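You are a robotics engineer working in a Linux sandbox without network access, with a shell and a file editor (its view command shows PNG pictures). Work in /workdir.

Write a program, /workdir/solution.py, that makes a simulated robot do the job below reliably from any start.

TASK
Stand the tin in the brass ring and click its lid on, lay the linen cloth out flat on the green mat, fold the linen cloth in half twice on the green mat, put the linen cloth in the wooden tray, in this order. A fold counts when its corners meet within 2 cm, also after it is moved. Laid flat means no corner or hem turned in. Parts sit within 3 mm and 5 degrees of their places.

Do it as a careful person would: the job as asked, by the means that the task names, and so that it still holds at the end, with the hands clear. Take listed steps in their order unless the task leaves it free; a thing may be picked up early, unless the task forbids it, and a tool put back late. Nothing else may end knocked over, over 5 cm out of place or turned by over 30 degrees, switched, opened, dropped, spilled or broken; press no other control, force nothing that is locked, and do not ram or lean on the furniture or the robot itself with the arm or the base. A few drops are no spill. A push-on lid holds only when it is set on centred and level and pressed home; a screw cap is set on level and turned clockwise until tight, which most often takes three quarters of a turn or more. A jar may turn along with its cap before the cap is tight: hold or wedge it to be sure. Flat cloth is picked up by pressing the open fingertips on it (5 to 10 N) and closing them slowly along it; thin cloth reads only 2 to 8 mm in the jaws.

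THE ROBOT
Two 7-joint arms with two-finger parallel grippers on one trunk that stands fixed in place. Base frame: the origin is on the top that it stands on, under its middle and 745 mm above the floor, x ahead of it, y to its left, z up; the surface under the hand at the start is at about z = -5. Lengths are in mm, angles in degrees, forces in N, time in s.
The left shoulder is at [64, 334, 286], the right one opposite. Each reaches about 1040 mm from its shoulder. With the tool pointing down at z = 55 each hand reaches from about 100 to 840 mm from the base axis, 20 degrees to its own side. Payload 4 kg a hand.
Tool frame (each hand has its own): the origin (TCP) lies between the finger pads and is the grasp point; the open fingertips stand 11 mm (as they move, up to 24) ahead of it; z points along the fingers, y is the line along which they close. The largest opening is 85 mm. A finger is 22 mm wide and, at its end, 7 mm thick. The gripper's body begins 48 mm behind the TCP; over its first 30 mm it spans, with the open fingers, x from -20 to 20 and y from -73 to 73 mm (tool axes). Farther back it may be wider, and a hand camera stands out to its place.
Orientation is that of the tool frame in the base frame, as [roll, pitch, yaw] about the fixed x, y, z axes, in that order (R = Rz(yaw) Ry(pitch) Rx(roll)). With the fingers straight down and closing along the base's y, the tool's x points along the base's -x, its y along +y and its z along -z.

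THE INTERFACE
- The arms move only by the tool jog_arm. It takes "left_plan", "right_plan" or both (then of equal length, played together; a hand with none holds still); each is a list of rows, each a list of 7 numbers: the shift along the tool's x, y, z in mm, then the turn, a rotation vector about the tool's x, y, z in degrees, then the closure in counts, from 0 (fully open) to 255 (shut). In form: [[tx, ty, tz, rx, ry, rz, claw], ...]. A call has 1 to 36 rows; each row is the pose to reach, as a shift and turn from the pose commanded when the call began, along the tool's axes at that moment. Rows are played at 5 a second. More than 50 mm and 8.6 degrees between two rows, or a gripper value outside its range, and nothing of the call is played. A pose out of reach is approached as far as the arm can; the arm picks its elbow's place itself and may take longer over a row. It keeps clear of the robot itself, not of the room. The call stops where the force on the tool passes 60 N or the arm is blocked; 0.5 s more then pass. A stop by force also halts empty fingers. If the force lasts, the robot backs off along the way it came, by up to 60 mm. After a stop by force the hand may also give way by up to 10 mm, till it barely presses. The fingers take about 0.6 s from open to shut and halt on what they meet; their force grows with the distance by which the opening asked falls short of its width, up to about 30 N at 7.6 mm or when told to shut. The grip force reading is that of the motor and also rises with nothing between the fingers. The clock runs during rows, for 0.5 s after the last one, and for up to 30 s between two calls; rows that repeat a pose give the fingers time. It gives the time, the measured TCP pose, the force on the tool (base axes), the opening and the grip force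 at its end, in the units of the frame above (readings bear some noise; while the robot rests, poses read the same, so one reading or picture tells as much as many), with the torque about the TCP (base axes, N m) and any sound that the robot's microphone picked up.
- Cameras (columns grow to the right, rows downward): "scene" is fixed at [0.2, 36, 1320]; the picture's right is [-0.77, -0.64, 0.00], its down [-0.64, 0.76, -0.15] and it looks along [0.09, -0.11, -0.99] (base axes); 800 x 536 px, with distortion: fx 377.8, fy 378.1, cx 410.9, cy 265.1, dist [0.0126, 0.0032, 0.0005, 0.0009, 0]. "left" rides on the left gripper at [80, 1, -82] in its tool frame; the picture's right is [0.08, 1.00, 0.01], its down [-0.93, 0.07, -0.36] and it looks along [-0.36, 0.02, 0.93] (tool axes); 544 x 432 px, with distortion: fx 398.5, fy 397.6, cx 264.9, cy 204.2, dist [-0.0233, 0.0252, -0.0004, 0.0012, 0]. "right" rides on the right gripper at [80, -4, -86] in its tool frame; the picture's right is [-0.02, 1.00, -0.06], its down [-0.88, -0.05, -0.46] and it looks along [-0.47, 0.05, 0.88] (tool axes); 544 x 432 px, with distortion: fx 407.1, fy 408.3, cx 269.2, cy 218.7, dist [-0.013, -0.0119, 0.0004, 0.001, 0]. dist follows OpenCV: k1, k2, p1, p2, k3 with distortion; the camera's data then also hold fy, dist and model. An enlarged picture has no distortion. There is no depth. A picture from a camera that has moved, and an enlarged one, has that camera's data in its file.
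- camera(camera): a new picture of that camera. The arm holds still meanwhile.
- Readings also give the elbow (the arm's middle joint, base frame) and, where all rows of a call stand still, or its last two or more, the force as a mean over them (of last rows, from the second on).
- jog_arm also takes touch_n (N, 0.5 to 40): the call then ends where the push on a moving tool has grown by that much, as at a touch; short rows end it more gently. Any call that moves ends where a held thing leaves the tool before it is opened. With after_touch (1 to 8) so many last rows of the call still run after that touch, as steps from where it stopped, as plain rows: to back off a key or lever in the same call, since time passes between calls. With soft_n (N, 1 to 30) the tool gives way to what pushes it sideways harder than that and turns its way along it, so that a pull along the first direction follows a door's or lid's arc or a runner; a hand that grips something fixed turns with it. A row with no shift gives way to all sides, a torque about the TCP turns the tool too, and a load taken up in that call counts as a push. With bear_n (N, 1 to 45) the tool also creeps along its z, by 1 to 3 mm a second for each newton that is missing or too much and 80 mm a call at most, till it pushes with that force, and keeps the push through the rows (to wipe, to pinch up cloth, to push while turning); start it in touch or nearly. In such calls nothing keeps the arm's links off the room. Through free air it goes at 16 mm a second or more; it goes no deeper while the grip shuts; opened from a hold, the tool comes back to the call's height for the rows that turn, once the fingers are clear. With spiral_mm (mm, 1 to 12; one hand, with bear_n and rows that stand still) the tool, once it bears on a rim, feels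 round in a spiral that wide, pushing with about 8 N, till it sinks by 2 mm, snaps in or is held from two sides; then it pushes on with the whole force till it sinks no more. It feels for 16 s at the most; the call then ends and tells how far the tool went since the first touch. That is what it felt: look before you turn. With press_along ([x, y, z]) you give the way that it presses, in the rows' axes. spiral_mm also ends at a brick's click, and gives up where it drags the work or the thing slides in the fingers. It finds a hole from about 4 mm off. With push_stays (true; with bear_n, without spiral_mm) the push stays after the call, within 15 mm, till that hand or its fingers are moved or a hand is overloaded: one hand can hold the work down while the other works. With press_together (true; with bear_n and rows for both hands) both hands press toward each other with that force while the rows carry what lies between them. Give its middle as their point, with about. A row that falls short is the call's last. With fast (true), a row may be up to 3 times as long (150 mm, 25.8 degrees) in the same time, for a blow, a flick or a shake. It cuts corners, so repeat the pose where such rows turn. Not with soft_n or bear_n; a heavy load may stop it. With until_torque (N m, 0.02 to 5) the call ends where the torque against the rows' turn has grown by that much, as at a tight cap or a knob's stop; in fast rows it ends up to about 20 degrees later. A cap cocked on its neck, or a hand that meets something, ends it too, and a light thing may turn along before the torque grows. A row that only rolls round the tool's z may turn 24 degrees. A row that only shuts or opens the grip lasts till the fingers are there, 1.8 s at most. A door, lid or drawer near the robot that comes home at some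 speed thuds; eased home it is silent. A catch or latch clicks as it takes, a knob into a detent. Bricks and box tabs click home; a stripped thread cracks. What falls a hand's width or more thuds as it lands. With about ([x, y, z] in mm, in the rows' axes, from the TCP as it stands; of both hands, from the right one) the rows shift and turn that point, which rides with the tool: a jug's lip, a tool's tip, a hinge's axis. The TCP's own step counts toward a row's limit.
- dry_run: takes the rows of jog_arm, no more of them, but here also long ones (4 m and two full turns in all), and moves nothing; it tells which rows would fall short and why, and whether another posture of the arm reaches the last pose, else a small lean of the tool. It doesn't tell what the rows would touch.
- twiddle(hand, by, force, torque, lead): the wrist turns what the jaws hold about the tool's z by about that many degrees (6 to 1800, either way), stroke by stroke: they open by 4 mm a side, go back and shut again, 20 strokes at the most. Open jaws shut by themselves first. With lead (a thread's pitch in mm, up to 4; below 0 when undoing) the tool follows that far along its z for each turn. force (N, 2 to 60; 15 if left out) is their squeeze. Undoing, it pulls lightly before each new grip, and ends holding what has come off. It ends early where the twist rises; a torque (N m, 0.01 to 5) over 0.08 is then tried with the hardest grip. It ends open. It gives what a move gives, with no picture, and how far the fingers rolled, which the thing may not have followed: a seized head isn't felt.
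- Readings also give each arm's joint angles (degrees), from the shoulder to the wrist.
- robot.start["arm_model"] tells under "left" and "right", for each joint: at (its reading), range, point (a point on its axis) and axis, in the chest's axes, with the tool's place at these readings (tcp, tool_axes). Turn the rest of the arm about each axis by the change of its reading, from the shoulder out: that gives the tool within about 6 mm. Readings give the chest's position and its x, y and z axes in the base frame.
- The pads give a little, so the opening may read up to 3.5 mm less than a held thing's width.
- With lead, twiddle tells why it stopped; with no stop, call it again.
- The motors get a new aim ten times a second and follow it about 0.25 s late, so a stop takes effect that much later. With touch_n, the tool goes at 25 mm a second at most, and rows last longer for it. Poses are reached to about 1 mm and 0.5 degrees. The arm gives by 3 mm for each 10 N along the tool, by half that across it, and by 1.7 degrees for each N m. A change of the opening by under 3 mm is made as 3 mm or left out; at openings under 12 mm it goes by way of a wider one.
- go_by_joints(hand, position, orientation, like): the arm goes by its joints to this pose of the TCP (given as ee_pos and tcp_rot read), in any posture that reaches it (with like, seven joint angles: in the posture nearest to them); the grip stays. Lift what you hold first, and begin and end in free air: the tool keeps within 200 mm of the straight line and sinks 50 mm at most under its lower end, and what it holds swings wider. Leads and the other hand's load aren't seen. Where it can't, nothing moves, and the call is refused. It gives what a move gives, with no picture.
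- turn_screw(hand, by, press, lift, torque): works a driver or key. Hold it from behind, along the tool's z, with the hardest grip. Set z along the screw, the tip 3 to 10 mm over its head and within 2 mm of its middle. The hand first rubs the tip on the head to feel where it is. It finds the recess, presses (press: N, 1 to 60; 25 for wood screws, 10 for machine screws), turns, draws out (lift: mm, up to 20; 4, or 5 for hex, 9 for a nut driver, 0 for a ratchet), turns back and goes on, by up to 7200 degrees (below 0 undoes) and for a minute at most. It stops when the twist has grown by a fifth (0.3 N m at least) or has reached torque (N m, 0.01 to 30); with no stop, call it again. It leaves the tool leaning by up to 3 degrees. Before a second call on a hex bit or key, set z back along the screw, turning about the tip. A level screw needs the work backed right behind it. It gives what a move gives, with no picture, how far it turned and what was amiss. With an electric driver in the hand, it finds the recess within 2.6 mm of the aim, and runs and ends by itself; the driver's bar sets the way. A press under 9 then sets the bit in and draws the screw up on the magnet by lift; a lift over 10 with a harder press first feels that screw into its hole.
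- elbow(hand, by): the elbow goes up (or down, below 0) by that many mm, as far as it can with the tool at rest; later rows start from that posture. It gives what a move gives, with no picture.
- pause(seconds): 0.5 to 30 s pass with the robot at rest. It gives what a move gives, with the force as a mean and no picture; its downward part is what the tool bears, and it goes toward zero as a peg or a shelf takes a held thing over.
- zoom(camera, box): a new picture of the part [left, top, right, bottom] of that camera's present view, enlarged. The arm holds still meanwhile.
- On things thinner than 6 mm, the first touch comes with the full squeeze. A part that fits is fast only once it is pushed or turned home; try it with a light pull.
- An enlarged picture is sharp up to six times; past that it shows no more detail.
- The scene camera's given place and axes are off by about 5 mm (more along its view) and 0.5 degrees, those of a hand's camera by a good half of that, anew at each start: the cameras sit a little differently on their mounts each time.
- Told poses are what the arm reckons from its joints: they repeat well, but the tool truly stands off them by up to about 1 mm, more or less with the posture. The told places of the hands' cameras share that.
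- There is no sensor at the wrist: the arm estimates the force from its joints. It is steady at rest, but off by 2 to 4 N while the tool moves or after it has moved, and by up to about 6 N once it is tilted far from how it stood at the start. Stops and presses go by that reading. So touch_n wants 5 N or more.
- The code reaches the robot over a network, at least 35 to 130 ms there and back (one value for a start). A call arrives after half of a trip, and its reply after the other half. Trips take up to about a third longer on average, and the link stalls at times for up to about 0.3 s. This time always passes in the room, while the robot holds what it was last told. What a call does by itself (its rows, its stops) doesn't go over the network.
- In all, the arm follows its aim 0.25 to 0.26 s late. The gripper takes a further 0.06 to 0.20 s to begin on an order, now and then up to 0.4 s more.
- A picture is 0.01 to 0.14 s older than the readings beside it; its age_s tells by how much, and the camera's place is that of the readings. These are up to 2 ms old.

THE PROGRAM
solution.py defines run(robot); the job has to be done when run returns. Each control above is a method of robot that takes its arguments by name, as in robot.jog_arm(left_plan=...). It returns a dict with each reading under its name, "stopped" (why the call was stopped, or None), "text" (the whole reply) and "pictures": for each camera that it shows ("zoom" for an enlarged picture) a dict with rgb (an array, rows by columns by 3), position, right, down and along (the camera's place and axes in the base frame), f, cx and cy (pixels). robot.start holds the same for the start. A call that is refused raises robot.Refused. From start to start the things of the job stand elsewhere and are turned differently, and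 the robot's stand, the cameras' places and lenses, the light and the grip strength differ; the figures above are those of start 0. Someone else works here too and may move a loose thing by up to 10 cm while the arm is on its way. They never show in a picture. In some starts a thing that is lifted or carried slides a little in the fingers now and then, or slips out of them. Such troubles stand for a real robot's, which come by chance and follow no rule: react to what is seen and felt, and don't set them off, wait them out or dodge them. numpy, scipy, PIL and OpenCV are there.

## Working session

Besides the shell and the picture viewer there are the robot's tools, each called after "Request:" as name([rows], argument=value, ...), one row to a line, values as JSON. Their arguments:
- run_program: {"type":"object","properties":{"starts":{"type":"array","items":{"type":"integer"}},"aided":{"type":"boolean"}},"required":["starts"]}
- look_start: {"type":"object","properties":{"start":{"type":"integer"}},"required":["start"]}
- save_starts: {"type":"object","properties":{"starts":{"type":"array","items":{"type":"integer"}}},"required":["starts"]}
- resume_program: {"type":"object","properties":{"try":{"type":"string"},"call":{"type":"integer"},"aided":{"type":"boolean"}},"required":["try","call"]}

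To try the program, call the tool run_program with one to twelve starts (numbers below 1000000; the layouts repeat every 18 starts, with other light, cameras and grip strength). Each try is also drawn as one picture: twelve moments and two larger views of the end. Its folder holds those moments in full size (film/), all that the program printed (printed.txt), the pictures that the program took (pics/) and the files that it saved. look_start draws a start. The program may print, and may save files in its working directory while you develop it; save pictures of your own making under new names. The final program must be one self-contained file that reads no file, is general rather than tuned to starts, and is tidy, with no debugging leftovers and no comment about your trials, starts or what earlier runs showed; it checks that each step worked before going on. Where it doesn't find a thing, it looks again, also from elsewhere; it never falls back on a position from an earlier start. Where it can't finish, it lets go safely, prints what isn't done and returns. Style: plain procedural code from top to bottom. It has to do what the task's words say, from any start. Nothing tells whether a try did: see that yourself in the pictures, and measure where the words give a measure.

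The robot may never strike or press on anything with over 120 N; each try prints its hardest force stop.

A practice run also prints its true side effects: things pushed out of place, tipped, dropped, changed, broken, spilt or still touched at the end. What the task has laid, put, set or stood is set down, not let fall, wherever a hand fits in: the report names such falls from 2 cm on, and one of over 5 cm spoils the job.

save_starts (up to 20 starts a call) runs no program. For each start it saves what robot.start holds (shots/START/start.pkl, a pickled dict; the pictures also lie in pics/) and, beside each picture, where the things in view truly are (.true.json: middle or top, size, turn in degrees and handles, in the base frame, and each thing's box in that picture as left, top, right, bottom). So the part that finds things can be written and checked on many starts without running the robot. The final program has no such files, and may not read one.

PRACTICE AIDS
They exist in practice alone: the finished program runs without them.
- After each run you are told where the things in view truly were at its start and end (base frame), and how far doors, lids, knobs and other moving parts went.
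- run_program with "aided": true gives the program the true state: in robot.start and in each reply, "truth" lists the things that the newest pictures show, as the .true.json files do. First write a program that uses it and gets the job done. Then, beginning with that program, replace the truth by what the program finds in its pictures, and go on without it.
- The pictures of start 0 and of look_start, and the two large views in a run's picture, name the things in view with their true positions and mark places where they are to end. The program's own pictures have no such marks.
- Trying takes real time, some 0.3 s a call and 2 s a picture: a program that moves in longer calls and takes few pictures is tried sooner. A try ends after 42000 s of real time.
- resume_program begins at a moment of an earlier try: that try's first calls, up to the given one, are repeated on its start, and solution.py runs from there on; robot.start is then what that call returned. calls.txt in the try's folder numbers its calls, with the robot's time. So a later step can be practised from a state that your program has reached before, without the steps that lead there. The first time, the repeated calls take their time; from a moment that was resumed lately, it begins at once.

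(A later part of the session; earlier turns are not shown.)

```bash
cd /workdir; cat src/a_core.py src/d_clothsee.py src/y_run.py src/z_dev.py
```

```text
"""Stand the tin in the ring and click its lid on, spread the cloth, fold it twice and lay it in the tray.

A pose is an array [x, y, z, yaw, lean x, lean y, claw] in the base frame. The lean is the way and the
angle by which the fingers point off the vertical; the jaws close across the direction of the yaw.
On the table, `u` runs along the mat away from the tray and `v` across it toward its free front edge.
"""
from contextlib import suppress
from itertools import permutations, product

import cv2
import numpy as np
from scipy import ndimage
from scipy.optimize import least_squares
from scipy.spatial.transform import Rotation

HANDS = ('left', 'right')
FOOT = {'left': np.array([60., 330.]), 'right': np.array([60., -330.])}
SHOULDER_Z, UPPER_ARM, FOREARM, WRIST_TO_TCP = 286., 421., 314.5, 309.5

S = {}  # what is known at present about the robot and the table


class GiveUp(Exception):
    """A step could not be brought to its end."""


class Mishap(Exception):
    """The cloth slipped or came to lie badly, so that the work on it has to begin again."""


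# ---------------------------------------------------------------- geometry

def length(v):
    return float(np.linalg.norm(v))


def unit(v):
    return np.asarray(v, float) / (length(v) + 1e-12)


def heading(v):
    return float(np.degrees(np.arctan2(v[1], v[0])))


def way(angle):
    return np.stack([np.cos(np.radians(angle)), np.sin(np.radians(angle))], -1)


def wrap(angle, period=360.):
    return (angle + period / 2) % period - period / 2


def cross(a, b):
    return a[..., 0] * b[..., 1] - a[..., 1] * b[..., 0]


def lifted(xy, z):
    xy = np.asarray(xy, float)
    return np.concatenate([xy, np.full(xy.shape[:-1] + (1,), z)], -1)


def spot(along, out):
    """The point that lies `along` the mat and `out` beyond its front edge."""
    return S['u'] * along + S['v'] * (S['front'] + out)


def tool_axes(q):
    turn = Rotation.from_rotvec([q[5], -q[4], 0], degrees=True) * Rotation.from_euler('z', q[3], degrees=True)
    return turn.as_matrix() @ np.diag([-1., 1., -1.])


def yaw_and_lean(axes):
    z = axes[:, 2]
    lean = unit(z[:2]) * np.degrees(np.arctan2(length(z[:2]), -z[2]))
    upright = Rotation.from_rotvec([lean[1], -lean[0], 0], degrees=True).as_matrix().T @ axes
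    return heading(-upright[:, 0]), lean


def claw(opening):
    return float(np.clip((85 - opening) * 3, 0, 255))


def tip_ahead(opening):
    """How far the fingertips stand ahead of the TCP."""
    return float(np.interp(opening, [0, 20, 35, 50, 70, 85], [23.9, 23.7, 22.6, 20.6, 16.3, 11]))


def tip_pose(xy, height, yaw, opening, lean=(0, 0)):
    """The pose with the fingertips round xy and their lowest edge at this height over the mat."""
    q = np.array([0, 0, 0, yaw, *lean, claw(opening)], float)
    axes = tool_axes(q)
    z = S['z0'] + height + 11 * abs(axes[2, 0]) + (opening / 2 + 7) * abs(axes[2, 1])
    q[:3] = lifted(xy, z) - axes[:, 2] * tip_ahead(opening)
    return q


def tip_place(q):
    return (q[:3] + tool_axes(q)[:, 2] * tip_ahead(85 - q[6] / 3))[:2]


def wrist(q):
    return q[:3] - WRIST_TO_TCP * tool_axes(q)[:, 2]


def middle_yaw(hand, xy):
    """The yaw at which the last joint is in the middle of its range."""
    return heading(np.asarray(xy[:2]) - FOOT[hand]) + 180


def posture(hand, q):
    """The joint angles for a pose with the elbow straight up, or None if it is out of reach."""
    w = wrist(q) - lifted(FOOT[hand], SHOULDER_Z)
    a, b, d = UPPER_ARM, FOREARM, length(w)
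    if not a - b < d < a + b:
        return None
    elbow = 180 - np.degrees(np.arccos((a * a + b * b - d * d) / (2 * a * b)))
    shoulder = np.degrees(np.arctan2(length(w[:2]), w[2]) - np.arccos((a * a + d * d - b * b) / (2 * a * d)))
    forearm = Rotation.from_euler('ZY', [heading(w), shoulder + elbow], degrees=True)
    rest = forearm.inv() * Rotation.from_matrix(tool_axes(q) @ np.diag([-1, -1, 1]))
    j5, j6, j7 = rest.as_euler('ZYZ', degrees=True)
    side = -1 if hand == 'left' else 1
    return np.array([side * heading(w), shoulder, 0, elbow, -side * j5, j6, -side * j7])


def in_reach(hand, q):
    j = posture(hand, q)
    return (j is not None and j[1] > -20 and 18 < j[3] < 142 and 8 < j[5] < 113 and abs(j[4]) < 150
            and abs(j[6]) < 168 and abs(q[3] - middle_yaw(hand, wrist(q))) < 185)


def hold_pose(hand, xy, height, yaw, opening=0, lean=(0, 0)):
    """Like tip_pose, leaning toward the arm's foot or away from it as far as the reach asks."""
    outward = unit(xy - FOOT[hand])
    for slant in sorted(range(-25, 41), key=abs):
        q = tip_pose(xy, height, yaw, opening, lean + outward * slant)
        joints = posture(hand, q)
        if joints is not None and 24 < joints[3] < 140 and joints[5] < 111:
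            break
    return q


def raised(hand, q, height=115):
    """A pose within reach that has the fingertips straight above those of q."""
    return hold_pose(hand, tip_place(q), height, q[3], 85 - q[6] / 3, q[4:6])


# ---------------------------------------------------------------- moving the arms

def pose(hand):
    """The measured pose, with the yaw unwound by the last joint and the claw as last ordered."""
    reply = S['reply']
    place = np.array(reply[hand + '_ee_pos'], float)
    axes = Rotation.from_euler('xyz', reply[hand + '_tcp_rot'], degrees=True).as_matrix()
    yaw, lean = yaw_and_lean(axes)
    joints = reply[hand + '_joint angles']
    wound = (joints[6] + wrap(joints[4]) * np.cos(np.radians(joints[5]))) * (1 if hand == 'left' else -1)
    guess = middle_yaw(hand, place - WRIST_TO_TCP * axes[:, 2]) - wound
    return np.array([*place, guess + wrap(yaw - guess), *lean, S['claw'][hand]])


def opening(hand):
    return S['reply'][hand + '_width']


def changed(q, xy=None, height=None, rise=0, opening=None):
    """A copy of a pose, or of a hand's present pose, with some of its parts changed."""
    q = pose(q) if isinstance(q, str) else q.copy()
    if xy is not None:
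        q[:2] = xy
    if height is not None:
        q[2] = S['z0'] + height
    if opening is not None:
        q[6] = claw(opening)
    q[2] += rise
    return q


def play(paths, **options):
    """Play a list of poses for one hand or both, a pose a row. Returns why it stopped early, or None."""
    count = max(map(len, paths.values()))
    begin = {hand: changed(hand, rise=-S['pressed'][hand]) for hand in paths}
    for first in range(0, count, 36):
        plans = {}
        for hand, path in paths.items():
            part = [path[min(k, len(path) - 1)] for k in range(first, min(count, first + 36))]
            back = tool_axes(begin[hand]).T
            plans[hand + '_plan'] = [
                np.r_[back @ (q - begin[hand])[:3],
                      Rotation.from_matrix(back @ tool_axes(q)).as_rotvec(degrees=True),
                      np.clip(q[6], 0, 255)].tolist() for q in part]
            begin[hand] = part[-1]
            S['claw'][hand] = part[-1][6]
        S['reply'] = S['robot'].jog_arm(**plans, **options)
        log_reply()
        stopped = S['reply']['stopped']
        S['heard'] += str(S['reply'].get('heard', ''))
        for hand in paths:
            short = pose(hand)[2] - begin[hand][2]
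            S['pressed'][hand] = short if .4 < short < 15 and not stopped and 'bear_n' not in options else 0
        if stopped:
            return stopped
    return None


def in_step(targets, step, turn):
    """Rows through the way points, such that the hands pass their way points together."""
    now = {hand: changed(hand, rise=-S['pressed'][hand]) for hand in targets[0]}
    paths = {hand: [] for hand in now}
    for target in targets:
        shifts = {hand: target[hand] - now[hand] for hand in now}
        rows = max(max(length(d[:3]) / step, (abs(d[3]) + length(d[4:6])) / turn) for d in shifts.values())
        rows = int(rows) + 1
        for hand in now:
            paths[hand] += [now[hand] + shifts[hand] * (k + 1) / rows for k in range(rows)]
        now = target
    return paths


def move(hand, *points, step=35, **options):
    return play(in_step([{hand: q} for q in points], step, 7), **options)


def carry(targets, step=30):
    """Move through way points ({hand: pose} each) with rounded corners and gentle starts and stops."""
    paths = in_step(targets, step, 7)
    for hand, path in paths.items():
        padded = np.array([changed(hand, rise=-S['pressed'][hand])] * 4 + path + [path[-1]] * 4)
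        paths[hand] = [padded[k:k + 5].mean(0) for k in range(len(padded) - 4)]
    if play(paths):
        raise Mishap('a move with the cloth was stopped')


def rise(hand):
    for _ in range(2):
        if pose(hand)[2] < S['z0'] + 115:
            move(hand, raised(hand, pose(hand)))


def jump(hand, q):
    """Take an empty hand through free air to a pose, in the arm's standard posture."""
    joints = posture(hand, q)
    if joints is None:
        raise GiveUp('a pose is out of the %s arm\'s reach' % hand)
    if abs(joints[4]) > 100:
        joints[4:] = wrap(joints[4] + 180), -joints[5], wrap(joints[6] + 180)
    rise(hand)
    angles = Rotation.from_matrix(tool_axes(q)).as_euler('xyz', degrees=True)
    try:
        S['reply'] = S['robot'].go_by_joints(hand=hand, position=q[:3].tolist(), orientation=angles.tolist(),
                                             like=joints.tolist())
        log_reply()
    except S['robot'].Refused:
        log('   refused', hand, q.round(), sys.exc_info()[1])
        move(hand, q)
    if abs(S['claw'][hand] - q[6]) > 1:
        play({hand: [np.r_[pose(hand)[:6], q[6]]]})


def touch_down(hand, q, beyond=8, force=5):
    """Go down onto the pose, and a little beyond it, until something is felt."""
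    return move(hand, changed(q, rise=-beyond), step=2, touch_n=force) is not None


def park(hand):
    xy = np.array([450., 400.]) if hand == 'left' else FOOT[hand] + way(heading(-S['u']) + 25) * 470
    middle = middle_yaw(hand, xy)
    if length(pose(hand)[:2] - xy) > 30:
        jump(hand, np.array([*xy, 230, np.clip(pose(hand)[3], middle - 90, middle + 90), 0, 0, 0]))


# ---------------------------------------------------------------- seeing the cloth

def circle(middle, radius, z):
    return lifted(np.asarray(middle) + radius * way(np.arange(0, 360, 20)), z)


def open_mat(view):
    """The cells of a plan view in which nothing but the mat or the cloth can show."""
    z0, picture = S['z0'], view['picture']
    free = covered(view, [spot(along, out) for along in (S['end'], S['far end']) for out in (0, S['back'] - S['front'])])
    tray = corners_of(*S['tray'])
    hiding = [[lifted(tray, z0), lifted(tray, z0 + TRAY_RIM + 2)],
              [circle([0, 0], 58, z0), circle([-60, 0], 58, z0), circle([10, 0], 62, z0 + 90), circle([-30, 0], 40, 350)]]
    hiding += [[circle(foot, 76, z0), circle(foot, 62, 330)] for foot in FOOT.values()]
    for body in hiding:
        free &= ~covered(view, shadow(picture, np.vstack(body), z0))
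    return grown(free & view['seen'], -4)


def find_stripes(picture, middle):
    """Points on the cloth's blue stripes, wherever it lies, or None."""
    view = plan_view(picture, middle, 400, S['z0'] + 12)
    blue = blur(view['colour'][..., 2] - view['colour'][..., 0], 1)
    light = view['colour'][..., 2]
    thin = cv2.morphologyEx(blue, cv2.MORPH_TOPHAT, cv2.getStructuringElement(cv2.MORPH_ELLIPSE, (13, 13)))
    dark = cv2.morphologyEx(view['colour'][..., 0], cv2.MORPH_BLACKHAT, np.ones((13, 13)))
    stripes = grown(view['seen'], -8) & (thin > .04) & (dark > .04) & (light > np.median(light[view['seen']]) + .05)
    stripes &= cv2.morphologyEx(light, cv2.MORPH_BLACKHAT, np.ones((13, 13))) < 2 * thin
    density = blur(stripes, 35)
    if density.max() < .02:
        return None
    labels = ndimage.label(grown(stripes & (blur(stripes, 5) > .12), 22))[0]
    return view['grid'][stripes & (labels == np.argmax(np.bincount(labels[stripes])[1:]) + 1)]


def mat_view(picture, earlier=None):
    """A plan view of the place of work. A further picture only fills in what the earlier view did not show."""
    view = plan_view(picture, spot(S['work'], -175), 400, S['z0'] + 2)
    view['free'] = open_mat(view)
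    if earlier is not None:
        cast = np.median((earlier['colour'] - view['colour'])[earlier['free'] & view['free']], axis=0)
        view['colour'] = np.where(earlier['free'][..., None], earlier['colour'], view['colour'] + cast)
        view.update(picture=earlier['picture'], seen=view['seen'] | earlier['seen'], free=view['free'] | earlier['free'])
    return view


def find_cloth(view):
    """The cloth's shape where it lies on the open mat, or None."""
    free = view['free']
    green = blur(view['colour'] @ GREEN, .6)
    top = np.percentile(green[free], 90)
    values, cut = np.clip(green[free], top - .45, top), top - .12
    for _ in range(8):
        if not (values < cut).any():
            return None
        cut = (np.median(values[values < cut]) + np.median(values[values >= cut])) / 2
    pale = grown(grown(free & (green < cut), -2), 2)
    core = largest(grown(pale, -7))
    if core.sum() < 3000:
        return None
    mask = ndimage.binary_fill_holes(largest(pale & grown(core, 30)))
    red = view['colour'][..., 0]
    if np.median(red[mask & ~grown(mask, -9)]) - np.median(red[free & grown(mask, 9) & ~mask]) < .2:
        return None
    edge = outline(view, mask)
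    blue = blur(view['colour'][..., 2] - view['colour'][..., 0], 1.2)
    slope = (cv2.Sobel(blue, cv2.CV_32F, 1, 0) + 1j * cv2.Sobel(blue, cv2.CV_32F, 0, 1)) * grown(mask, -4)
    cloth = dict(view, mask=mask, edge=edge, hidden=~grown(free, -3)[cells(view, edge)],
                 middle=view['grid'][mask].mean(0), stripes=-slope ** 2)
    stripes = (blur(cloth['stripes'].real, 10) + 1j * blur(cloth['stripes'].imag, 10))[cells(view, edge)]
    along = (np.roll(edge, -10, 0) - np.roll(edge, 10, 0)) @ [1, 1j]
    cloth['with the weave'] = np.exp(-(wrap(np.degrees(np.angle(along) - np.angle(stripes) / 2), 90) / 12) ** 2 / 2)
    cloth['tips'] = find_tips(cloth)
    return cloth


def find_cloth_in_bay(picture):
    """The cloth's outline against the wood of the tray's large bay, or None."""
    middle, angle, size = S['bay']
    view = plan_view(picture, middle, 170, S['z0'] + TRAY_FLOOR + 3)
    bay, blue = covered(view, corners_of(middle, angle, size + 4)) & view['seen'], view['colour'][..., 2]
    wood, linen = np.percentile(blue[bay], [12, 60])
    if linen - wood < .4:
        return None
    edge = outline(view, grown(grown(bay & (blue > .35 * wood + .65 * linen), -2), 2))
    return dict(view, edge=edge, hidden=~grown(bay, -2)[cells(view, edge)])


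def fit_line(points):
    """A line through points: its middle, its direction and the points' mean distance from it."""
    middle = points.mean(0)
    _, spread, axes = np.linalg.svd(points - middle, full_matrices=False)
    return middle, axes[0] * np.sign(axes[0] @ (points[-1] - points[0]) + 1e-9), spread[1] / np.sqrt(len(points))


def crossing(first, second):
    return first[0] + first[1] * cross(second[0] - first[0], second[1]) / (cross(first[1], second[1]) + 1e-9)


def stripe_order(cloth, part):
    """How far the stripes in a part of the cloth all run the same way (0 to 1)."""
    return abs(cloth['stripes'][part].sum()) / (np.abs(cloth['stripes'][part]).sum() + 1e-9)


def find_tips(cloth):
    """The points of the outline, each with a measure of how much it looks like one of the cloth's own corners."""
    edge, count = cloth['edge'], len(cloth['edge'])

    def bend(near, far):
        before, after = np.roll(edge, near, 0) - np.roll(edge, far, 0), np.roll(edge, -far, 0) - np.roll(edge, -near, 0)
        return np.degrees(np.arctan2(cross(before, after), (before * after).sum(1)))

    tips = []
    for i in np.flatnonzero((bend(0, 9) == ndimage.maximum_filter1d(bend(0, 9), 25, mode='wrap')) & (bend(3, 16) > 35)):
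        if cloth['hidden'][(i + np.arange(-8, 9)) % count].any():
            continue
        sides = [fit_line(edge[(i + sign * np.arange(4, 34)) % count]) for sign in (1, -1)]
        angle = max((heading(sides[1][1]) - heading(sides[0][1]) + 60) % 360 - 60, 0)
        inner = edge[i] + way(heading(sides[0][1]) + angle / 2) * 12
        near = covered(cloth, circle(inner, 30, 0)[:, :2])
        order, weave = stripe_order(cloth, near), np.degrees(np.angle(cloth['stripes'][near].sum())) / 2
        skew = max(abs(wrap(heading(side[1]) - weave, 90)) for side in sides)
        blunt = length(crossing(*sides) - edge[i])
        faults = [(angle - 90) / 18, skew / 14, max(side[2] for side in sides) / 1.3, max(blunt - 2, 0) / 2.5, (1 - order) / .35]
        tips.append(dict(index=i, at=edge[i], corner=float(np.exp(-np.square(faults).sum() / 2))))
    return tips


def four_sides(cloth):
    """The quadrangle that fits the outline: its corners, and how far the outline strays from its sides and each corner."""
    edge = cloth['edge']
    angle = cv2.minAreaRect(np.float32(edge))[2]
    ends = [np.argmax(edge @ way(angle + 45 + 90 * k)) for k in range(4)]
    runs = [edge[(a + np.arange(max((b - a) % len(edge), 20))) % len(edge)][6:-6] for a, b in zip(ends, np.roll(ends, -1))]
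    lines = [fit_line(run) for run in runs]
    corners = np.array([crossing(lines[k - 1], lines[k]) for k in range(4)])
    wavy = max(np.abs(cross(run - line[0], line[1])).max() for run, line in zip(runs, lines))
    blunt = ((corners - edge[ends]) * way(angle + 45 + 90 * np.arange(4))).sum(1)
    return corners, wavy, blunt


def tips_of(cloth, corners):
    """The points of the outline that stand out farthest toward these corners."""
    return np.array([cloth['edge'][np.argmax(cloth['edge'] @ (corner - corners.mean(0)))] for corner in corners])


def side_lengths(corners):
    return np.linalg.norm(np.roll(corners, -1, 0) - corners, axis=1)


def hem_beyond(picture, point, outward, reach):
    """How far beyond a point the cloth ends, going by the step in the blue light, in which its stripes hardly show."""
    along, out = np.arange(-12, 13.)[:, None, None], np.arange(-reach, reach, .5)
    colour, seen = sample(picture, point + along * way(heading(outward) + 90) + out[:, None] * outward, S['z0'] + 2)
    return out[(ndimage.gaussian_filter1d(colour[..., 2], 3, axis=1, order=1) * seen).sum(0).argmin()]


def look_at_cloth(aim, height):
    """The cloth on the mat as seen from above, or None. If a part of it is out of view, look there too."""
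    park('left')
    log_tag('cloth')
    cloth = None
    for _ in range(3):
        cloth = find_cloth(mat_view(look_at(aim, height), cloth))
        if cloth is None:
            break
        unseen = ~grown(cloth['seen'], -9)[cells(cloth, cloth['edge'])]
        if not unseen.any():
            break
        aim = aim + unit(cloth['edge'][unseen].mean(0) - aim) * 80
    log_cloth(cloth)
    return cloth


# ---------------------------------------------------------------- the whole job

def wake_up(robot):
    S.update({'robot': robot, 'reply': robot.start, 'z0': 0., 'mount error': np.zeros(6), 'heard': '',
              'claw': {hand: claw(robot.start[hand + '_width']) for hand in HANDS},
              'pressed': {hand: 0 for hand in HANDS},
              'dice': np.random.default_rng(0), 'fetches': 0, 'crumpled': [], 'clearest': {}, 'snags': []})
    q = pose('right')
    S['mount'] = reframed(robot.start['pictures']['right'], -tool_axes(q).T @ q[:3], tool_axes(q).T)


def survey():
    survey_mat()
    calibrate_camera()
    survey_tray('ring')
    survey_edges()


def deal_with_cloth():
    survey_tray('lid on the tin')
    S['work'] = max((corners_of(*S['tray']) @ S['u']).max() + 195, FOOT['right'] @ S['u'] - 50)
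    log('WORK', S['work'])
    feel_table_edge()
    fold_and_put_away()


def let_go_safely():
    """Set down what is still held and take both hands up."""
    if 'work' in S:
        put_down()
    for hand in HANDS:
        if claw(opening(hand) - 5) < S['claw'][hand]:
            touch_down(hand, changed(hand, height=15))
            play({hand: [changed(hand, opening=opening(hand) + 16)] * 2})
        rise(hand)


def run(robot):
    robot = Counted(robot)  # dev
    wake_up(robot)
    steps = [(survey, 'finding the mat, the tray and the ring'),
             (stand_tin_in_ring, 'standing the tin in the ring'),
             (click_lid_on, 'clicking the lid on'),
             (deal_with_cloth, 'laying the cloth flat, folding it twice and putting it in the tray')]
    try:
        while steps:
            steps[0][0]()
            steps.pop(0)
    except (GiveUp, robot.Refused) as reason:
        log('GiveUp:', reason)
        print('Stopped: %s. Not done: %s.' % (reason, '; '.join(name for _, name in steps)))
        with suppress(GiveUp, robot.Refused):
            let_go_safely()


import sys, pickle, time, os
_log = open('log.txt', 'a') if not os.environ.get('OFFLINE') else sys.stdout
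_t0 = time.time(); LIMIT = 6000
def log(*a):
    if not os.environ.get('QUIET'): print(*[np.round(x, 1).tolist() if isinstance(x, np.ndarray) else round(float(x), 2) if isinstance(x, (float, np.floating)) else x for x in a], file=_log, flush=True)
def log_reply():
    r = S['reply']
    extra = {k: v for k, v in r.items() if not k.startswith(('left_', 'right_', 'chest')) and k not in ('text', 'clock', 'truth', 'pictures') and v and 'joints allow' not in k and not k.startswith('stopped in')}
    if extra and not (len(extra) == 1 and 'as much as was asked' in str(extra)): log('   !', r['clock'], str(extra)[:260])
def log_hand(tag, *hands):
    r = S['reply']
    for h in hands or HANDS:
        log(tag, h[0], 't', r['clock'], 'rt %.0f' % (time.time() - _t0), 'call', S['robot'].calls, pose(h), 'F', r[h + '_ft_force'], 'w', r[h + '_width'], r[h + '_grip_force'], 'J', np.round(r[h + '_joint angles']).astype(int).tolist())
def log_shot(shot, reply):
    S['n'] = S.get('n', 0) + 1
    S['truth'] = reply.get('truth', [])
    state = {k: v for k, v in S.items() if k not in ('robot', 'mount', 'reply')}
    state['mount'] = {k: v for k, v in S['mount'].items() if k != 'rgb'}; state['reply'] = {k: v for k, v in S['reply'].items() if k != 'pictures'}
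    pickle.dump(dict(pic=shot, tag=S.get('tag', ''), S=state, call=S['robot'].calls, last=dict(truth=S['truth'])), open('snap%02d.pkl' % S['n'], 'wb'))
    log('  snap', S['n'], S.get('tag', ''), 'call', S['robot'].calls, 't', S['reply']['clock'])
def log_tag(t): S['tag'] = t
def truth(name, key='centre'):
    for t in S.get('truth', []):
        if t['name'] == name and key in t: return t
def log_truth(*names):
    for n in names:
        t = truth(n)
        if t: log('    TRUE', n, {k: v for k, v in t.items() if k not in ('name', 'box', 'corners')})
class Counted:
    def __init__(self, robot): self.robot = robot; self.calls = 0; self.start = robot.start; self.Refused = robot.Refused
    def __getattr__(self, name):
        def call(**kw):
            self.calls += 1
            if time.time() - _t0 > LIMIT: raise RuntimeError('dev time limit')
            return getattr(self.robot, name)(**kw)
        return call
def resume(robot, path):
    S.update(pickle.load(open(path, 'rb'))['S']); S['robot'] = Counted(robot); S['n'] = 0; S.setdefault('clearest', {}); S.setdefault('snags', []); S.setdefault('stripe order', 1)
    r = S['reply'] = robot.start if 'left_width' in robot.start else S['robot'].pause(seconds=.5)
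    S['claw'] = {h: (255 if r[h + '_width'] < 10 else claw(r[h + '_width'] - 12) if r[h + '_grip_force'] > 10 else claw(round(r[h + '_width']))) for h in HANDS}
    S['pressed'] = {h: 0 for h in HANDS}
def uv(p): return [round(float(np.dot(p[:2], S['u']) - S['work'])), round(float(np.dot(p[:2], S['v']) - S['front']))] + [round(z - S['z0']) for z in p[2:]]
def log_cloth(cloth):
    t = truth('linen cloth')
    if t: log('CLOTH', t['lies_open'], 'top', round(t['top_z'] - S['z0']), [uv(p) for p in t['own_corners']])
    if t and cloth is not None and t['lies_open'] > .85:
        P = np.array(t['own_corners']); P = np.array([P[np.argmin(np.linalg.norm(P[:, :2] - k, axis=1))] for k in four_sides(cloth)[0]])
        log('   true', side_lengths(P[:, :2]).round(), 'skew %.0f' % skew_of(P[:, :2]), 'z', (P[:, 2] - S['z0']).round())
    if cloth is not None:
        c, wavy, blunt = four_sides(cloth)
        log('   seen', side_lengths(tips_of(cloth, c)).round(), 'skew %.0f %.0f' % (skew_of(c), skew_of(tips_of(cloth, c))), 'wavy %.1f blunt %.1f' % (wavy, blunt.max()), 'hidden', cloth['hidden'].sum(), [uv(p) for p in c])
def log_peek(cam):
    if cam == "scene": return log_zoom(tip_place(pose("left")), 200, 150)
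    S['truth'] = S['robot'].camera(camera=cam).get('truth', []); log_cloth(None)
def fake_state(robot, st):
    import json
    T = sum([json.load(open(f'/workdir/shots/{st}/pics/000_{c}.true.json'))['things'] for c in ('scene', 'left', 'right')], [])
    class R: start = pickle.load(open(f'/workdir/shots/{st}/start.pkl', 'rb'))
    wake_up(R); S['robot'] = Counted(robot); r = S['reply'] = S['robot'].pause(seconds=.5)
    S['claw'] = {h: claw(round(r[h + '_width'])) for h in HANDS}
    m = [t for t in T if t['name'] == 'green mat'][0]; t = T[0]; b = [t for t in T if t['name'] == 'wooden tray' and 'top' in t][0]
    u, v = way(m['yaw']), way(m['yaw'] - 90); c = np.array(m['top'][:2])
    S.update({'u': u, 'v': v, 'front': c @ v + 340, 'back': c @ v - 340, 'end': c @ u - 480, 'far end': c @ u + 480, 'z0': m['top'][2], 'tray': (np.array(t['centre'][:2]), t['yaw'], np.array(t['size'][:2])), 'bay': (np.array(b['top'][:2]), b['yaw'], np.array(b['size']))})
    S['work'] = max((corners_of(*S['tray']) @ S['u']).max() + 195, FOOT['right'] @ S['u'] - 50)
def log_zoom(c, rad=230, z=0):
    if 'scene' not in S: S['scene'] = {k: v for k, v in S['robot'].camera(camera='scene')['pictures']['scene'].items() if k != 'rgb'}
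    px = project(S['scene'], circle(c, rad, z)); lo = np.maximum(px.min(0), 0); hi = np.minimum(px.max(0), [800, 536])
    S['truth'] = S['robot'].zoom(camera='scene', box=[int(lo[0]), int(lo[1]), int(hi[0]), int(hi[1])]).get('truth', []); log_cloth(None)
def log_gap(square):
    t = truth('linen cloth')
    if not t: return None
    P = np.array(t['own_corners']); D = np.linalg.norm(P[:, None] - P, axis=-1)
    return round(D.max()) if square or t['lies_open'] < .35 else round(np.sort(D, 1)[:, 1].max())
```

```bash
cd /workdir/dev; cat t25.py; cat t26.py; cat t16.py; python3 t24.py 063 058 | head -70
```

```text
import os; os.environ['QUIET']='1'
from lib import *
import re
out=[];ims=[]
for r in sum([sorted(glob.glob(f'/workdir/runs/{p}_*')) for p in sys.argv[1].split(',')],[]):
    L=open(r+'/log.txt').read().split('\n')
    for i,l in enumerate(L):
        if l.startswith('FOLD2'):
            n=int([x for x in L[i:] if x.startswith('  snap')][0].split()[1])
            d=load(f'{r}/snap{n:02d}.pkl'); c=_fc(mat_view(d['pic'])) if False else find_cloth(d['pic'],1)
            if c is None: continue
            k,w,b=four_sides(c); rear,front=ends_of(k); h=S['side']/2
            prev=lambda s:[x for x in L[:i] if x.startswith(s)][-1:]
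            tl=[int(x) for x in re.findall(r"': (\d+)",prev('tilts')[0])[:2]]
            oh=[round(float(x)) for x in re.findall(r"\(([\d.]+)\)",''.join(prev('overhangs')))]
            st=c['stripes'][grown(c['mask'],-10)]; order=abs(st.sum())/np.abs(st).sum()
            wr=re.search(r' w (\S+)',prev('taken r')[0])[1]
            s='%s tilt %2d,%2d oh %s wr %4s %-22s left %3.0f right %3.0f rear %3.0f front %3.0f w%.0f b%.0f G%-3s order %.2f'%(r[-12:].replace('_start','/')[-7:],*tl,oh,wr,''.join(prev('NOTE shift'))[5:],length(rear[0]-front[0])-h,length(rear[1]-front[1])-h,length(rear[0]-rear[1])-h,length(front[0]-front[1])-h,w,b.max(),log_gap(True),order)
            t=np.arange(-115,115,.6); grid=k.mean(0)+t[None,:,None]*-S['u']+t[:,None,None]*-S['v']
            col,_=sample(d['pic'],grid,S['z0']+6); im=np.exp(col)-8; im=np.uint8(np.clip(im/np.percentile(im,97)*245,0,255))[...,::-1].copy()
            cv2.putText(im,s[:18]+' G%s'%log_gap(True),(2,12),0,.42,(0,0,255),1)
            out.append((tl[1],s,im))
out.sort(key=lambda x:x[0])
for _,s,_ in out: print(s)
montage([o[2] for o in out][:20],5,'/workdir/out/m1.png')
import os; os.environ['QUIET']='1'
from lib import *
import re
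A=[]
for r in sum([sorted(glob.glob(f'/workdir/runs/{p}_*')) for p in sys.argv[1].split(',')],[]):
    L=open(r+'/log.txt').read().split('\n')
    for i,l in enumerate(L):
        if l.startswith(sys.argv[2]):
            n=int([x for x in L[i:] if x.startswith('  snap')][0].split()[1])
            d=load(f'{r}/snap{n:02d}.pkl'); c=find_cloth(d['pic'],1)
            if c is None or not truth('linen cloth'): continue
            rear,front=ends_of(four_sides(c)[0]); E=S['table edge']
            places = [spot(corner @ S['u'] - SIDE[hand] * INSET, E + OVERHANG) for hand, corner in zip(HANDS, front)]
            m = np.array([OVERHANG + hem_beyond(c['picture'], xy, S['v'], 22) for xy in places])
            ln=S['side']/(1 if sys.argv[2]=='FOLD1' else 2)
            p=rear@S['v']-S['front']-E+ln
            P=np.array([uv(x) for x in truth('linen cloth')['own_corners']],float); P=P[np.argsort(P[:,1])][(2 if sys.argv[2]=='FOLD1' else 0):]
            arc=np.hypot(P[:,1]-E,np.minimum(P[:,2],0))
            print(r[-12:].replace('_start','/')[-7:],'meas',m,'pred',p.round(),'true arc',arc.round(),'plan',(P[:,1]-E).round(),'z',P[:,2], 'E %.0f'%E)
            A.append([m[0],p[0],arc.mean(),(P[:,1]-E).max()])
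A=np.array(A)
for nm,x in (('meas-arc',A[:,0]-A[:,2]),('pred-arc',A[:,1]-A[:,2]),('mean-arc',A[:,:2].mean(1)-A[:,2]),('meas-plan',A[:,0]-A[:,3])): print(nm,np.median(x).round(1),np.std(x).round(1))
import os; os.environ['QUIET']='1'
from lib import *
for r in sum([sorted(glob.glob(f'/workdir/runs/{p}_*')) for p in sys.argv[1].split(',')],[]):
    sn=sorted(glob.glob(r+'/snap*.pkl'),key=lambda f:int(f.split('snap')[1][:-4])); load(sn[-1])
    on=False; s=''; f=lambda d:'%3d,%3d'%(round(d[0]),round(d[1])); tag=None
    for l in open(r+'/log.txt'):
        if l.startswith('FOLD1'):
            order=[np.argmax(P[:,:2]@d) for d in ([-1,1],[-1,-1],[1,-1],[1,1])]; tag='f1'; s=r.split('start')[1].rjust(4)
        elif l.startswith(('under l','taken l','over l')) and s:
            q=np.array(eval(l[l.index('['):l.index(']')+1])); tip=np.array(uv(tip_place(q))); tag=l.split()[0]
        elif l.startswith('NOTE shift') and s: tag='look'; s+=' sh%5.1f'%float(l.split()[2])
        elif l.startswith('FOLD2'): tag='end'
        elif l.startswith('CLOTH'):
            P=np.array(eval(l[l.index('[['):]),float)
            if tag and s:
                Q=P[order]; low,top=Q[:2,:2].mean(0),Q[2:,:2].mean(0)
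                if tag=='f1': low0,top0=low,top
                elif tag=='under': s+=' | under top %s'%f(top-top0)
                elif tag=='taken': s+=' | taken low %s top-tip %s'%(f(low-low0),f(top-tip))
                elif tag=='look': s+=(' | look low %s'%f(low-low0) if '| look' not in s else '')
                elif tag=='over': s+=' | down low %s top-tip %s z %2d'%(f(low-low0),f(top-tip),Q[2:,2].mean())
                elif tag=='end': print(s+' | end low %s top-tip %s top-low %s'%(f(low-low0),f(top-tip),f(top-low))); s=''
            tag=None
063/144 60,24  22.0,26.0  [-3, 4]    2.0 2.0           -7.. 7 w7  b8  t20 G13  | -10.0 -16.5 7.5   2.. 7 w7  b11 t27 G19  the folded cloth's corn
063/144 60,24  20.0,26.5  [-7, -1]   2.0 2.8 2.4 5.2   -3.. 0 w4  b3  t17 G12  | -0.5 -8.0 -6.0   -1.. 9 w7  b8  t20 G27  |  -3.. 9 w7  b6  t31 G31  
063/146 60,27  21.0,20.0  [-1, -3]   2.3 2.3 4.9 4.6   -5..-3 w3  b3  t15 G8   | 1.0 -2.0 1.5     -3.. 1 w2  b5  t16 G9   |  -4..-1 w2  b5  t21 G8   
063/147        35.5,27.0  [0, 0]                       -2..-2 w3  b3  t16 G8   |                  the end of the cloth do
063/147 60,13  20.5,25.0  [0, 0]     1.9 1.9           -2.. 0 w3  b4  t14 G7   | -10.0 -17.5 7.5 -12.. 7 w4  b4  t32 G24  the folded cloth's corn
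063/150 60,18  27.0,28.5  [7, -2]    2.0 4.4 3.1 2.0   -2..-1 w3  b2  t14 G10  | 0.5 0.0 -2.5     -1.. 5 w3  b3  t22 G12  |  -3.. 2 w2  b3  t21 G9   
063/151 60,34  30.5,27.5  [-15, -4]  2.4 4.5 3.5 7.3   -7..-2 w3  b2  t21 G15  | -0.5 -4.0 -3.0    0.. 2 w2  b4  t22 G13  |  -3.. 1 w3  b3  t25 G11  
063/153 60,34  24.5,19.0  [-11, -13] 2.5 12.3 3.1 6.4  -3..-3 w3  b3  t19 G6   | -4.0 -3.0 -1.0   -3.. 4 w2  b3  t25 G15  |  -5.. 3 w2  b3  t25 G11  
063/155                                                -4.. 2 w10 b10 t20 G17  |                  the folded cloth's corn
063/155 60,33  24.0,26.5  [-7, -4]   2.5 3.1 3.7 6.5   -4.. 0 w3  b3  t17 G17  | -2.0 -3.0 -2.5   -2.. 5 w3  b5  t16 G14  |  -5.. 0 w3  b4  t18 G10  
063/158 60,38  16.5,18.5  [-16, -12] 2.3 3.5 3.5 7.4   -1.. 0 w3  b3  t12 G8   | -3.0 -0.5 0.0    -1.. 3 w3  b5  t12 G10  | -10.. 4 w3  b5  t19 G9   
063/160 60,37  22.0,21.5  [10, -5]   2.4 2.4 3.6 4.1   -1.. 0 w3  b1  t10 G15  | 3.0 0.5 -0.5     -3.. 5 w2  b3  t18 G10  |  -2.. 3 w1  b4  t18 G12  
063/161 33,16  22.0,19.0  [-23, -19] 2.0 11.9 2.6 3.3  -1.. 2 w2  b3  t11 G8   | -0.5 -1.5 -2.5   -2.. 2 w2  b4  t38 G211 | -11.. 4 w4  b5  t32 G199 
```

```bash
cd /workdir/dev; tail -40 ../runs/078_start165/log.txt | cut -c1-220; python3 t26.py 078
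```

```text
   seen [150.0, 346.0, 19.0, 312.0] skew -40 -29 wavy 12.9 blunt 11.1 hidden 0 [[120, -180], [178, -339], [-150, -350], [-177, -287]]
pair 2.23 1.65 [118, -179] [-171, -291] 0.63 0.0 21.18 0.0 0.0
down l t 769.9 rt 1243 call 320 [240.4, 45.3, 19.5, 123.5, -0.1, -0.3, 129.0] F [0.0, 2.2, -1.5] w 42.4 0.0 J [56, 35, -1, 128, 1, 17, -2]
down r t 769.9 rt 1243 call 320 [395.2, -168.9, 20.1, 123.6, 0.1, 0.1, 129.0] F [1.5, 2.2, 3.4] w 41.9 0.3 J [26, 37, 1, 121, -2, 22, -80]
pinch l t 777.9 rt 1274 call 321 [241.2, 45.1, 21.3, 123.8, -0.0, -0.1, 255.0] F [0.6, 0.6, 3.7] w 2.4 2.4 J [57, 35, -1, 127, 1, 18, -2]
pinch r t 777.9 rt 1274 call 321 [395.7, -168.9, 22.7, 123.8, 0.4, 0.0, 255.0] F [1.0, 0.1, 8.2] w 7.2 9.5 J [26, 37, 1, 121, -2, 22, -80]
pulls [-1.8, -0.8, 0.7, 3.1, 4.9]
span 279.74 g
  snap 44 cloth call 334 t 808.5
  snap 45 cloth call 336 t 810.5
CLOTH 0.39 top 33 [[-188, -270, 0], [123, -285, 0], [-46, -123, 0], [-209, -333, 0]]
   seen [252.0, 344.0, 2.0, 268.0] skew -116 -76 wavy 13.1 blunt 26.3 hidden 0 [[-34, -113], [158, -305], [-139, -357], [-222, -328]]
pair 1.47 0.32 [-48, -120] [126, -313] 0.86 0.02 132.18 -30.0 -60.0
down l t 832.9 rt 1374 call 343 [412.3, -3.5, 19.6, -17.5, 0.1, -0.1, 129.0] F [0.9, 1.5, 0.5] w 41.6 0.0 J [41, 45, -3, 98, 4, 36, 151]
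down r t 832.9 rt 1374 call 343 [216.4, -24.4, 19.5, 132.7, -0.2, -0.1, 129.0] F [0.6, 2.9, 2.3] w 41.9 0.3 J [63, 36, 0, 126, -1, 18, -109]
pinch l t 840.7 rt 1410 call 344 [412.3, -5.0, 21.5, -17.5, 0.3, -0.2, 255.0] F [0.2, 0.3, 4.0] w 2.4 3.1 J [41, 45, -3, 98, 4, 36, 151]
pinch r t 840.7 rt 1410 call 344 [217.0, -23.2, 21.2, 132.7, -0.3, 0.2, 255.0] F [0.4, 2.0, 5.3] w 3.5 3.5 J [63, 35, 0, 126, -1, 19, -109]
pulls [0.7, 2.9, 4.3, 9.2]
span 202.59 g
  snap 46 cloth call 356 t 872.6
CLOTH 0.69 top 27 [[-84, -22, 22], [-109, -328, 22], [95, -318, 0], [147, -41, 7]]
   seen [289.0, 234.0, 312.0, 264.0] skew 10 16 wavy 11.0 blunt 13.7 hidden 0 [[154, -31], [115, -332], [-122, -334], [-120, -9]]
pair 3.25 2.63 [-116, -12] [-115, -331] 0.29 0.0 90.16 0.0 0.0
down l t 892.5 rt 1510 call 363 [515.7, 79.6, 19.7, 54.7, -0.0, 0.0, 129.0] F [0.0, 1.6, 1.4] w 42.9 0.3 J [27, 48, -2, 91, 3, 41, 94]
down r t 892.5 rt 1510 call 363 [359.9, -157.6, 19.8, 54.6, -0.2, 0.0, 129.0] F [0.8, 2.0, 3.2] w 42.9 0.5 J [30, 36, 1, 126, -3, 19, -152]
pinch l t 900.5 rt 1553 call 364 [515.9, 79.6, 21.7, 54.7, 0.3, -0.2, 255.0] F [-2.1, 0.8, 1.6] w 3.2 3.4 J [27, 48, -3, 91, 3, 41, 94]
pinch r t 900.5 rt 1553 call 364 [360.6, -156.5, 21.7, 54.6, 0.2, 0.1, 255.0] F [0.7, 0.3, 4.2] w 4.5 2.7 J [31, 35, 2, 126, -3, 19, -152]
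pulls [-0.3, 1.8, 2.7, 4.2, 8.3]
span 295.69 O
  snap 47 cloth call 377 t 929.0
CLOTH 0.25 top -707 [[139, 18, -740], [-155, 85, -740], [-199, 7, -740], [87, 16, -730]]
  snap 48 heap call 379 t 932.5
  snap 49 heap call 381 t 937.5
  snap 50 heap call 383 t 941.0
  snap 51 heap call 385 t 944.1
GiveUp: the cloth was not found
put down l t 944.1 rt 1644 call 385 [450.0, 400.1, 232.3, 142.4, 0.0, -0.1, 0.0] F [0.8, -0.5, -0.8] w 84.8 0.1 J [-9, 16, 1, 102, 0, 62, 48]
put down r t 944.1 rt 1644 call 385 [624.9, -466.7, 390.5, 204.8, 21.9, 6.9, 0.0] F [0.2, 2.3, -1.2] w 85.1 0.1 J [-21, 23, 0, 66, -15, 73, 48]
END l t 944.1 rt 1644 call 385 [450.0, 400.1, 232.3, 142.4, 0.0, -0.1, 0.0] F [0.8, -0.5, -0.8] w 84.8 0.1 J [-9, 16, 1, 102, 0, 62, 48]
END r t 944.1 rt 1644 call 385 [624.9, -466.7, 390.5, 204.8, 21.9, 6.9, 0.0] F [0.2, 2.3, -1.2] w 85.1 0.1 J [-21, 23, 0, 66, -15, 73, 48]Traceback (most recent call last):
  File "/workdir/dev/t26.py", line 8, in <module>
    if l.startswith(sys.argv[2]):
                    ~~~~~~~~^^^
IndexError: list index out of range
```

```bash
cd /workdir/dev; python3 seq.py '078*165@45:47' 3 500; cp ../out/m1.png ../out/m2.png; python3 t25.py 078; python3 t16.py 078
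```

```text
078/179 tilt 45,14 oh [22, 23] wr  2.8                        left   6 right  -4 rear  -7 front   5 w4 b5 G20  order 0.82
078/179 tilt 45,14 oh [23, 24] wr  3.2                        left   2 right  -1 rear   1 front   5 w3 b5 G10  order 0.95
078/168 tilt 60,17 oh [19, 27] wr  1.7                        left   5 right   0 rear   1 front   2 w2 b5 G19  order 0.98
078/177 tilt 60,19 oh [21, 24] wr  2.8                        left   7 right   5 rear   3 front   4 w3 b5 G16  order 0.81
078/162 tilt 60,23 oh [25, 23] wr  2.4                        left   1 right  -4 rear  -3 front   3 w2 b4 G10  order 0.95
078/145 tilt 60,27 oh [24, 24] wr  5.9                        left   4 right  -7 rear   0 front   3 w7 b7 G38  order 0.96
078/145 tilt 60,27 oh [25, 23] wr  2.0                        left   4 right  -6 rear  -3 front   4 w2 b3 G18  order 0.95
078/148 tilt 60,31 oh [22, 20] wr  2.0                        left   1 right   0 rear  -7 front   4 w4 b6 G11  order 0.96
078/167 tilt 60,38 oh [25, 25] wr  1.9                        left   5 right   8 rear   1 front   4 w3 b5 G20  order 0.98
078/167 tilt 60,39 oh [22, 17] wr  3.6                        left   5 right   2 rear   9 front   6 w13 b11 G19  order 0.98
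078/167 tilt 60,39 oh [27, 23] wr  1.9                        left   2 right   5 rear   3 front   5 w5 b5 G19  order 0.98
078/170 tilt 60,41 oh [26, 24] wr  1.9                        left  10 right   8 rear  -2 front   5 w4 b7 G30  order 0.96
078/170 tilt 60,41 oh [26, 25] wr  1.9                        left   7 right   4 rear   1 front  12 w5 b5 G21  order 0.96
078/170 tilt 60,41 oh [26, 28] wr  1.9                        left   5 right   8 rear   1 front  12 w7 b7 G23  order 0.95
078/175 tilt 60,42 oh [24, 23] wr  1.9                        left   6 right   7 rear   1 front  -0 w8 b8 G28  order 0.96
078/172 tilt 60,44 oh [23, 25] wr  3.6                        left   4 right   4 rear  -3 front   5 w5 b4 G22  order 0.96
078/174 tilt 60,44 oh [22, 20] wr  4.0                        left   5 right   4 rear  -1 front   7 w2 b4 G18  order 0.96
078/172 tilt 60,45 oh [26, 13] wr  4.0                        left   1 right   8 rear  -3 front   7 w3 b5 G26  order 0.96
 145 | under top  -1, -2 | taken low  -2,  4 top-tip   9, 14 | down low  -4,  4 top-tip  10,  0 z 29 | end low  -4,  4 top-tip  10,-28 top-low   8,-16
 145 | under top   0, -2 | taken low  -2,  6 top-tip   6, 16 | down low  -2,  6 top-tip   8,  0 z 32 | end low  -2,  0 top-tip   4,-36 top-low -10,-10
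 148 | under top  -2, -4 | taken low   2,  2 top-tip  10, 16 | down low   1,  0 top-tip  11,  0 z 28 | end low   2, -2 top-tip  14,-24 top-low  -2, -2
 162 | under top  -1, -1 | taken low   0,  2 top-tip  13, 18 | down low   0,  0 top-tip  14,  0 z 31 | end low  -1,  0 top-tip  12,-35 top-low  -4, -6
 167 | under top  -1, -1 | taken low  -2,  8 top-tip  18, 18 | down low   0,  8 top-tip  17,  0 z 32 | end low   1,  9 top-tip  22,-30 top-low   6,-13
 167 | under top   0, -2 | taken low  -2,  4 top-tip  21, 12 | down low  -4,  4 top-tip  21,  0 z 28 | end low  -4,  5 top-tip  24,-26 top-low  10, -8
 167 | under top   0, -1 | taken low  -2,  6 top-tip  16, 17 | down low   0,  9 top-tip  16,  0 z 31 | end low   0,  8 top-tip  20,-30 top-low   0,-12
 168 | under top  -1, -2 | taken low   0,  0 top-tip   8, 14 | down low  -2, -2 top-tip   9,  0 z 29 | end low  -2, -3 top-tip   2,-28 top-low  -8,-12
 170 | under top   0,  0 | taken low   0, 10 top-tip  16, 18 | down low   0, 13 top-tip  15,  0 z 33 | end low   3, 15 top-tip  20,-34 top-low   8,-24
 170 | under top   0, -1 | taken low   0,  6 top-tip  20, 16 | down low   0,  6 top-tip  19,  0 z 31 | end low  -4,  6 top-tip  17,-28 top-low  10, -6
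 170 | under top   1, -2 | taken low  -4,  8 top-tip  10, 18 | down low  -4,  8 top-tip  10,  0 z 33 | end low  -4,  6 top-tip  12,-32 top-low   4, -9
 172 | under top   0, -2 | taken low   0,  4 top-tip  18, 16 | down low   3, 16 top-tip  17,  0 z 31 | end low   2, 16 top-tip  23,-25 top-low   4,-16
 172 | under top   0, -2 | taken low  -1,  6 top-tip  16, 13 | down low  -1,  3 top-tip  16,  0 z 28 | end low   2,  5 top-tip  19,-30 top-low   4,-14
 174 | under top  -2, -2 | taken low   2,  4 top-tip  14, 18 | down low   1,  4 top-tip  13,  0 z 35 | end low   2,  2 top-tip  18,-36 top-low  -1,-14
 175 | under top  -1,  0 | taken low  -6,  9 top-tip  12, 19 | down low -10, 10 top-tip  12,  0 z 35 | end low -10, 10 top-tip  12,-36 top-low   4,-24
 177 | under top   0,  0 | taken low   0,  2 top-tip  18, 15 | down low   0, -3 top-tip  20,  0 z 30 | end low  -2,-30 top-tip  16,-50 top-low   1, -4
 179 | under top  -4, -1 | taken low   4,  6 top-tip  10, 13 | down low   4,  3 top-tip  10,  2 z 34 | end low   6,  3 top-tip   8,-34 top-low  -8,-13
 179 | under top  -8,-12 | taken low   0,  0 top-tip   8, 12 | down low   0, -2 top-tip   8,  2 z 32 | end low   0, -2 top-tip   7,-32 top-low  -4, -3Traceback (most recent call last):
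  File "/workdir/dev/seq.py", line 19, in <module>
    montage(ims,int(sys.argv[2]),'/workdir/out/m1.png')
    ~~~~~~~^^^^^^^^^^^^^^^^^^^^^^^^^^^^^^^^^^^^^^^^^^^^
  File "/workdir/dev/mont.py", line 3, in montage
    h=max(i.shape[0] for i in ims); w=max(i.shape[1] for i in ims)
ValueError: max() iterable argument is empty
```

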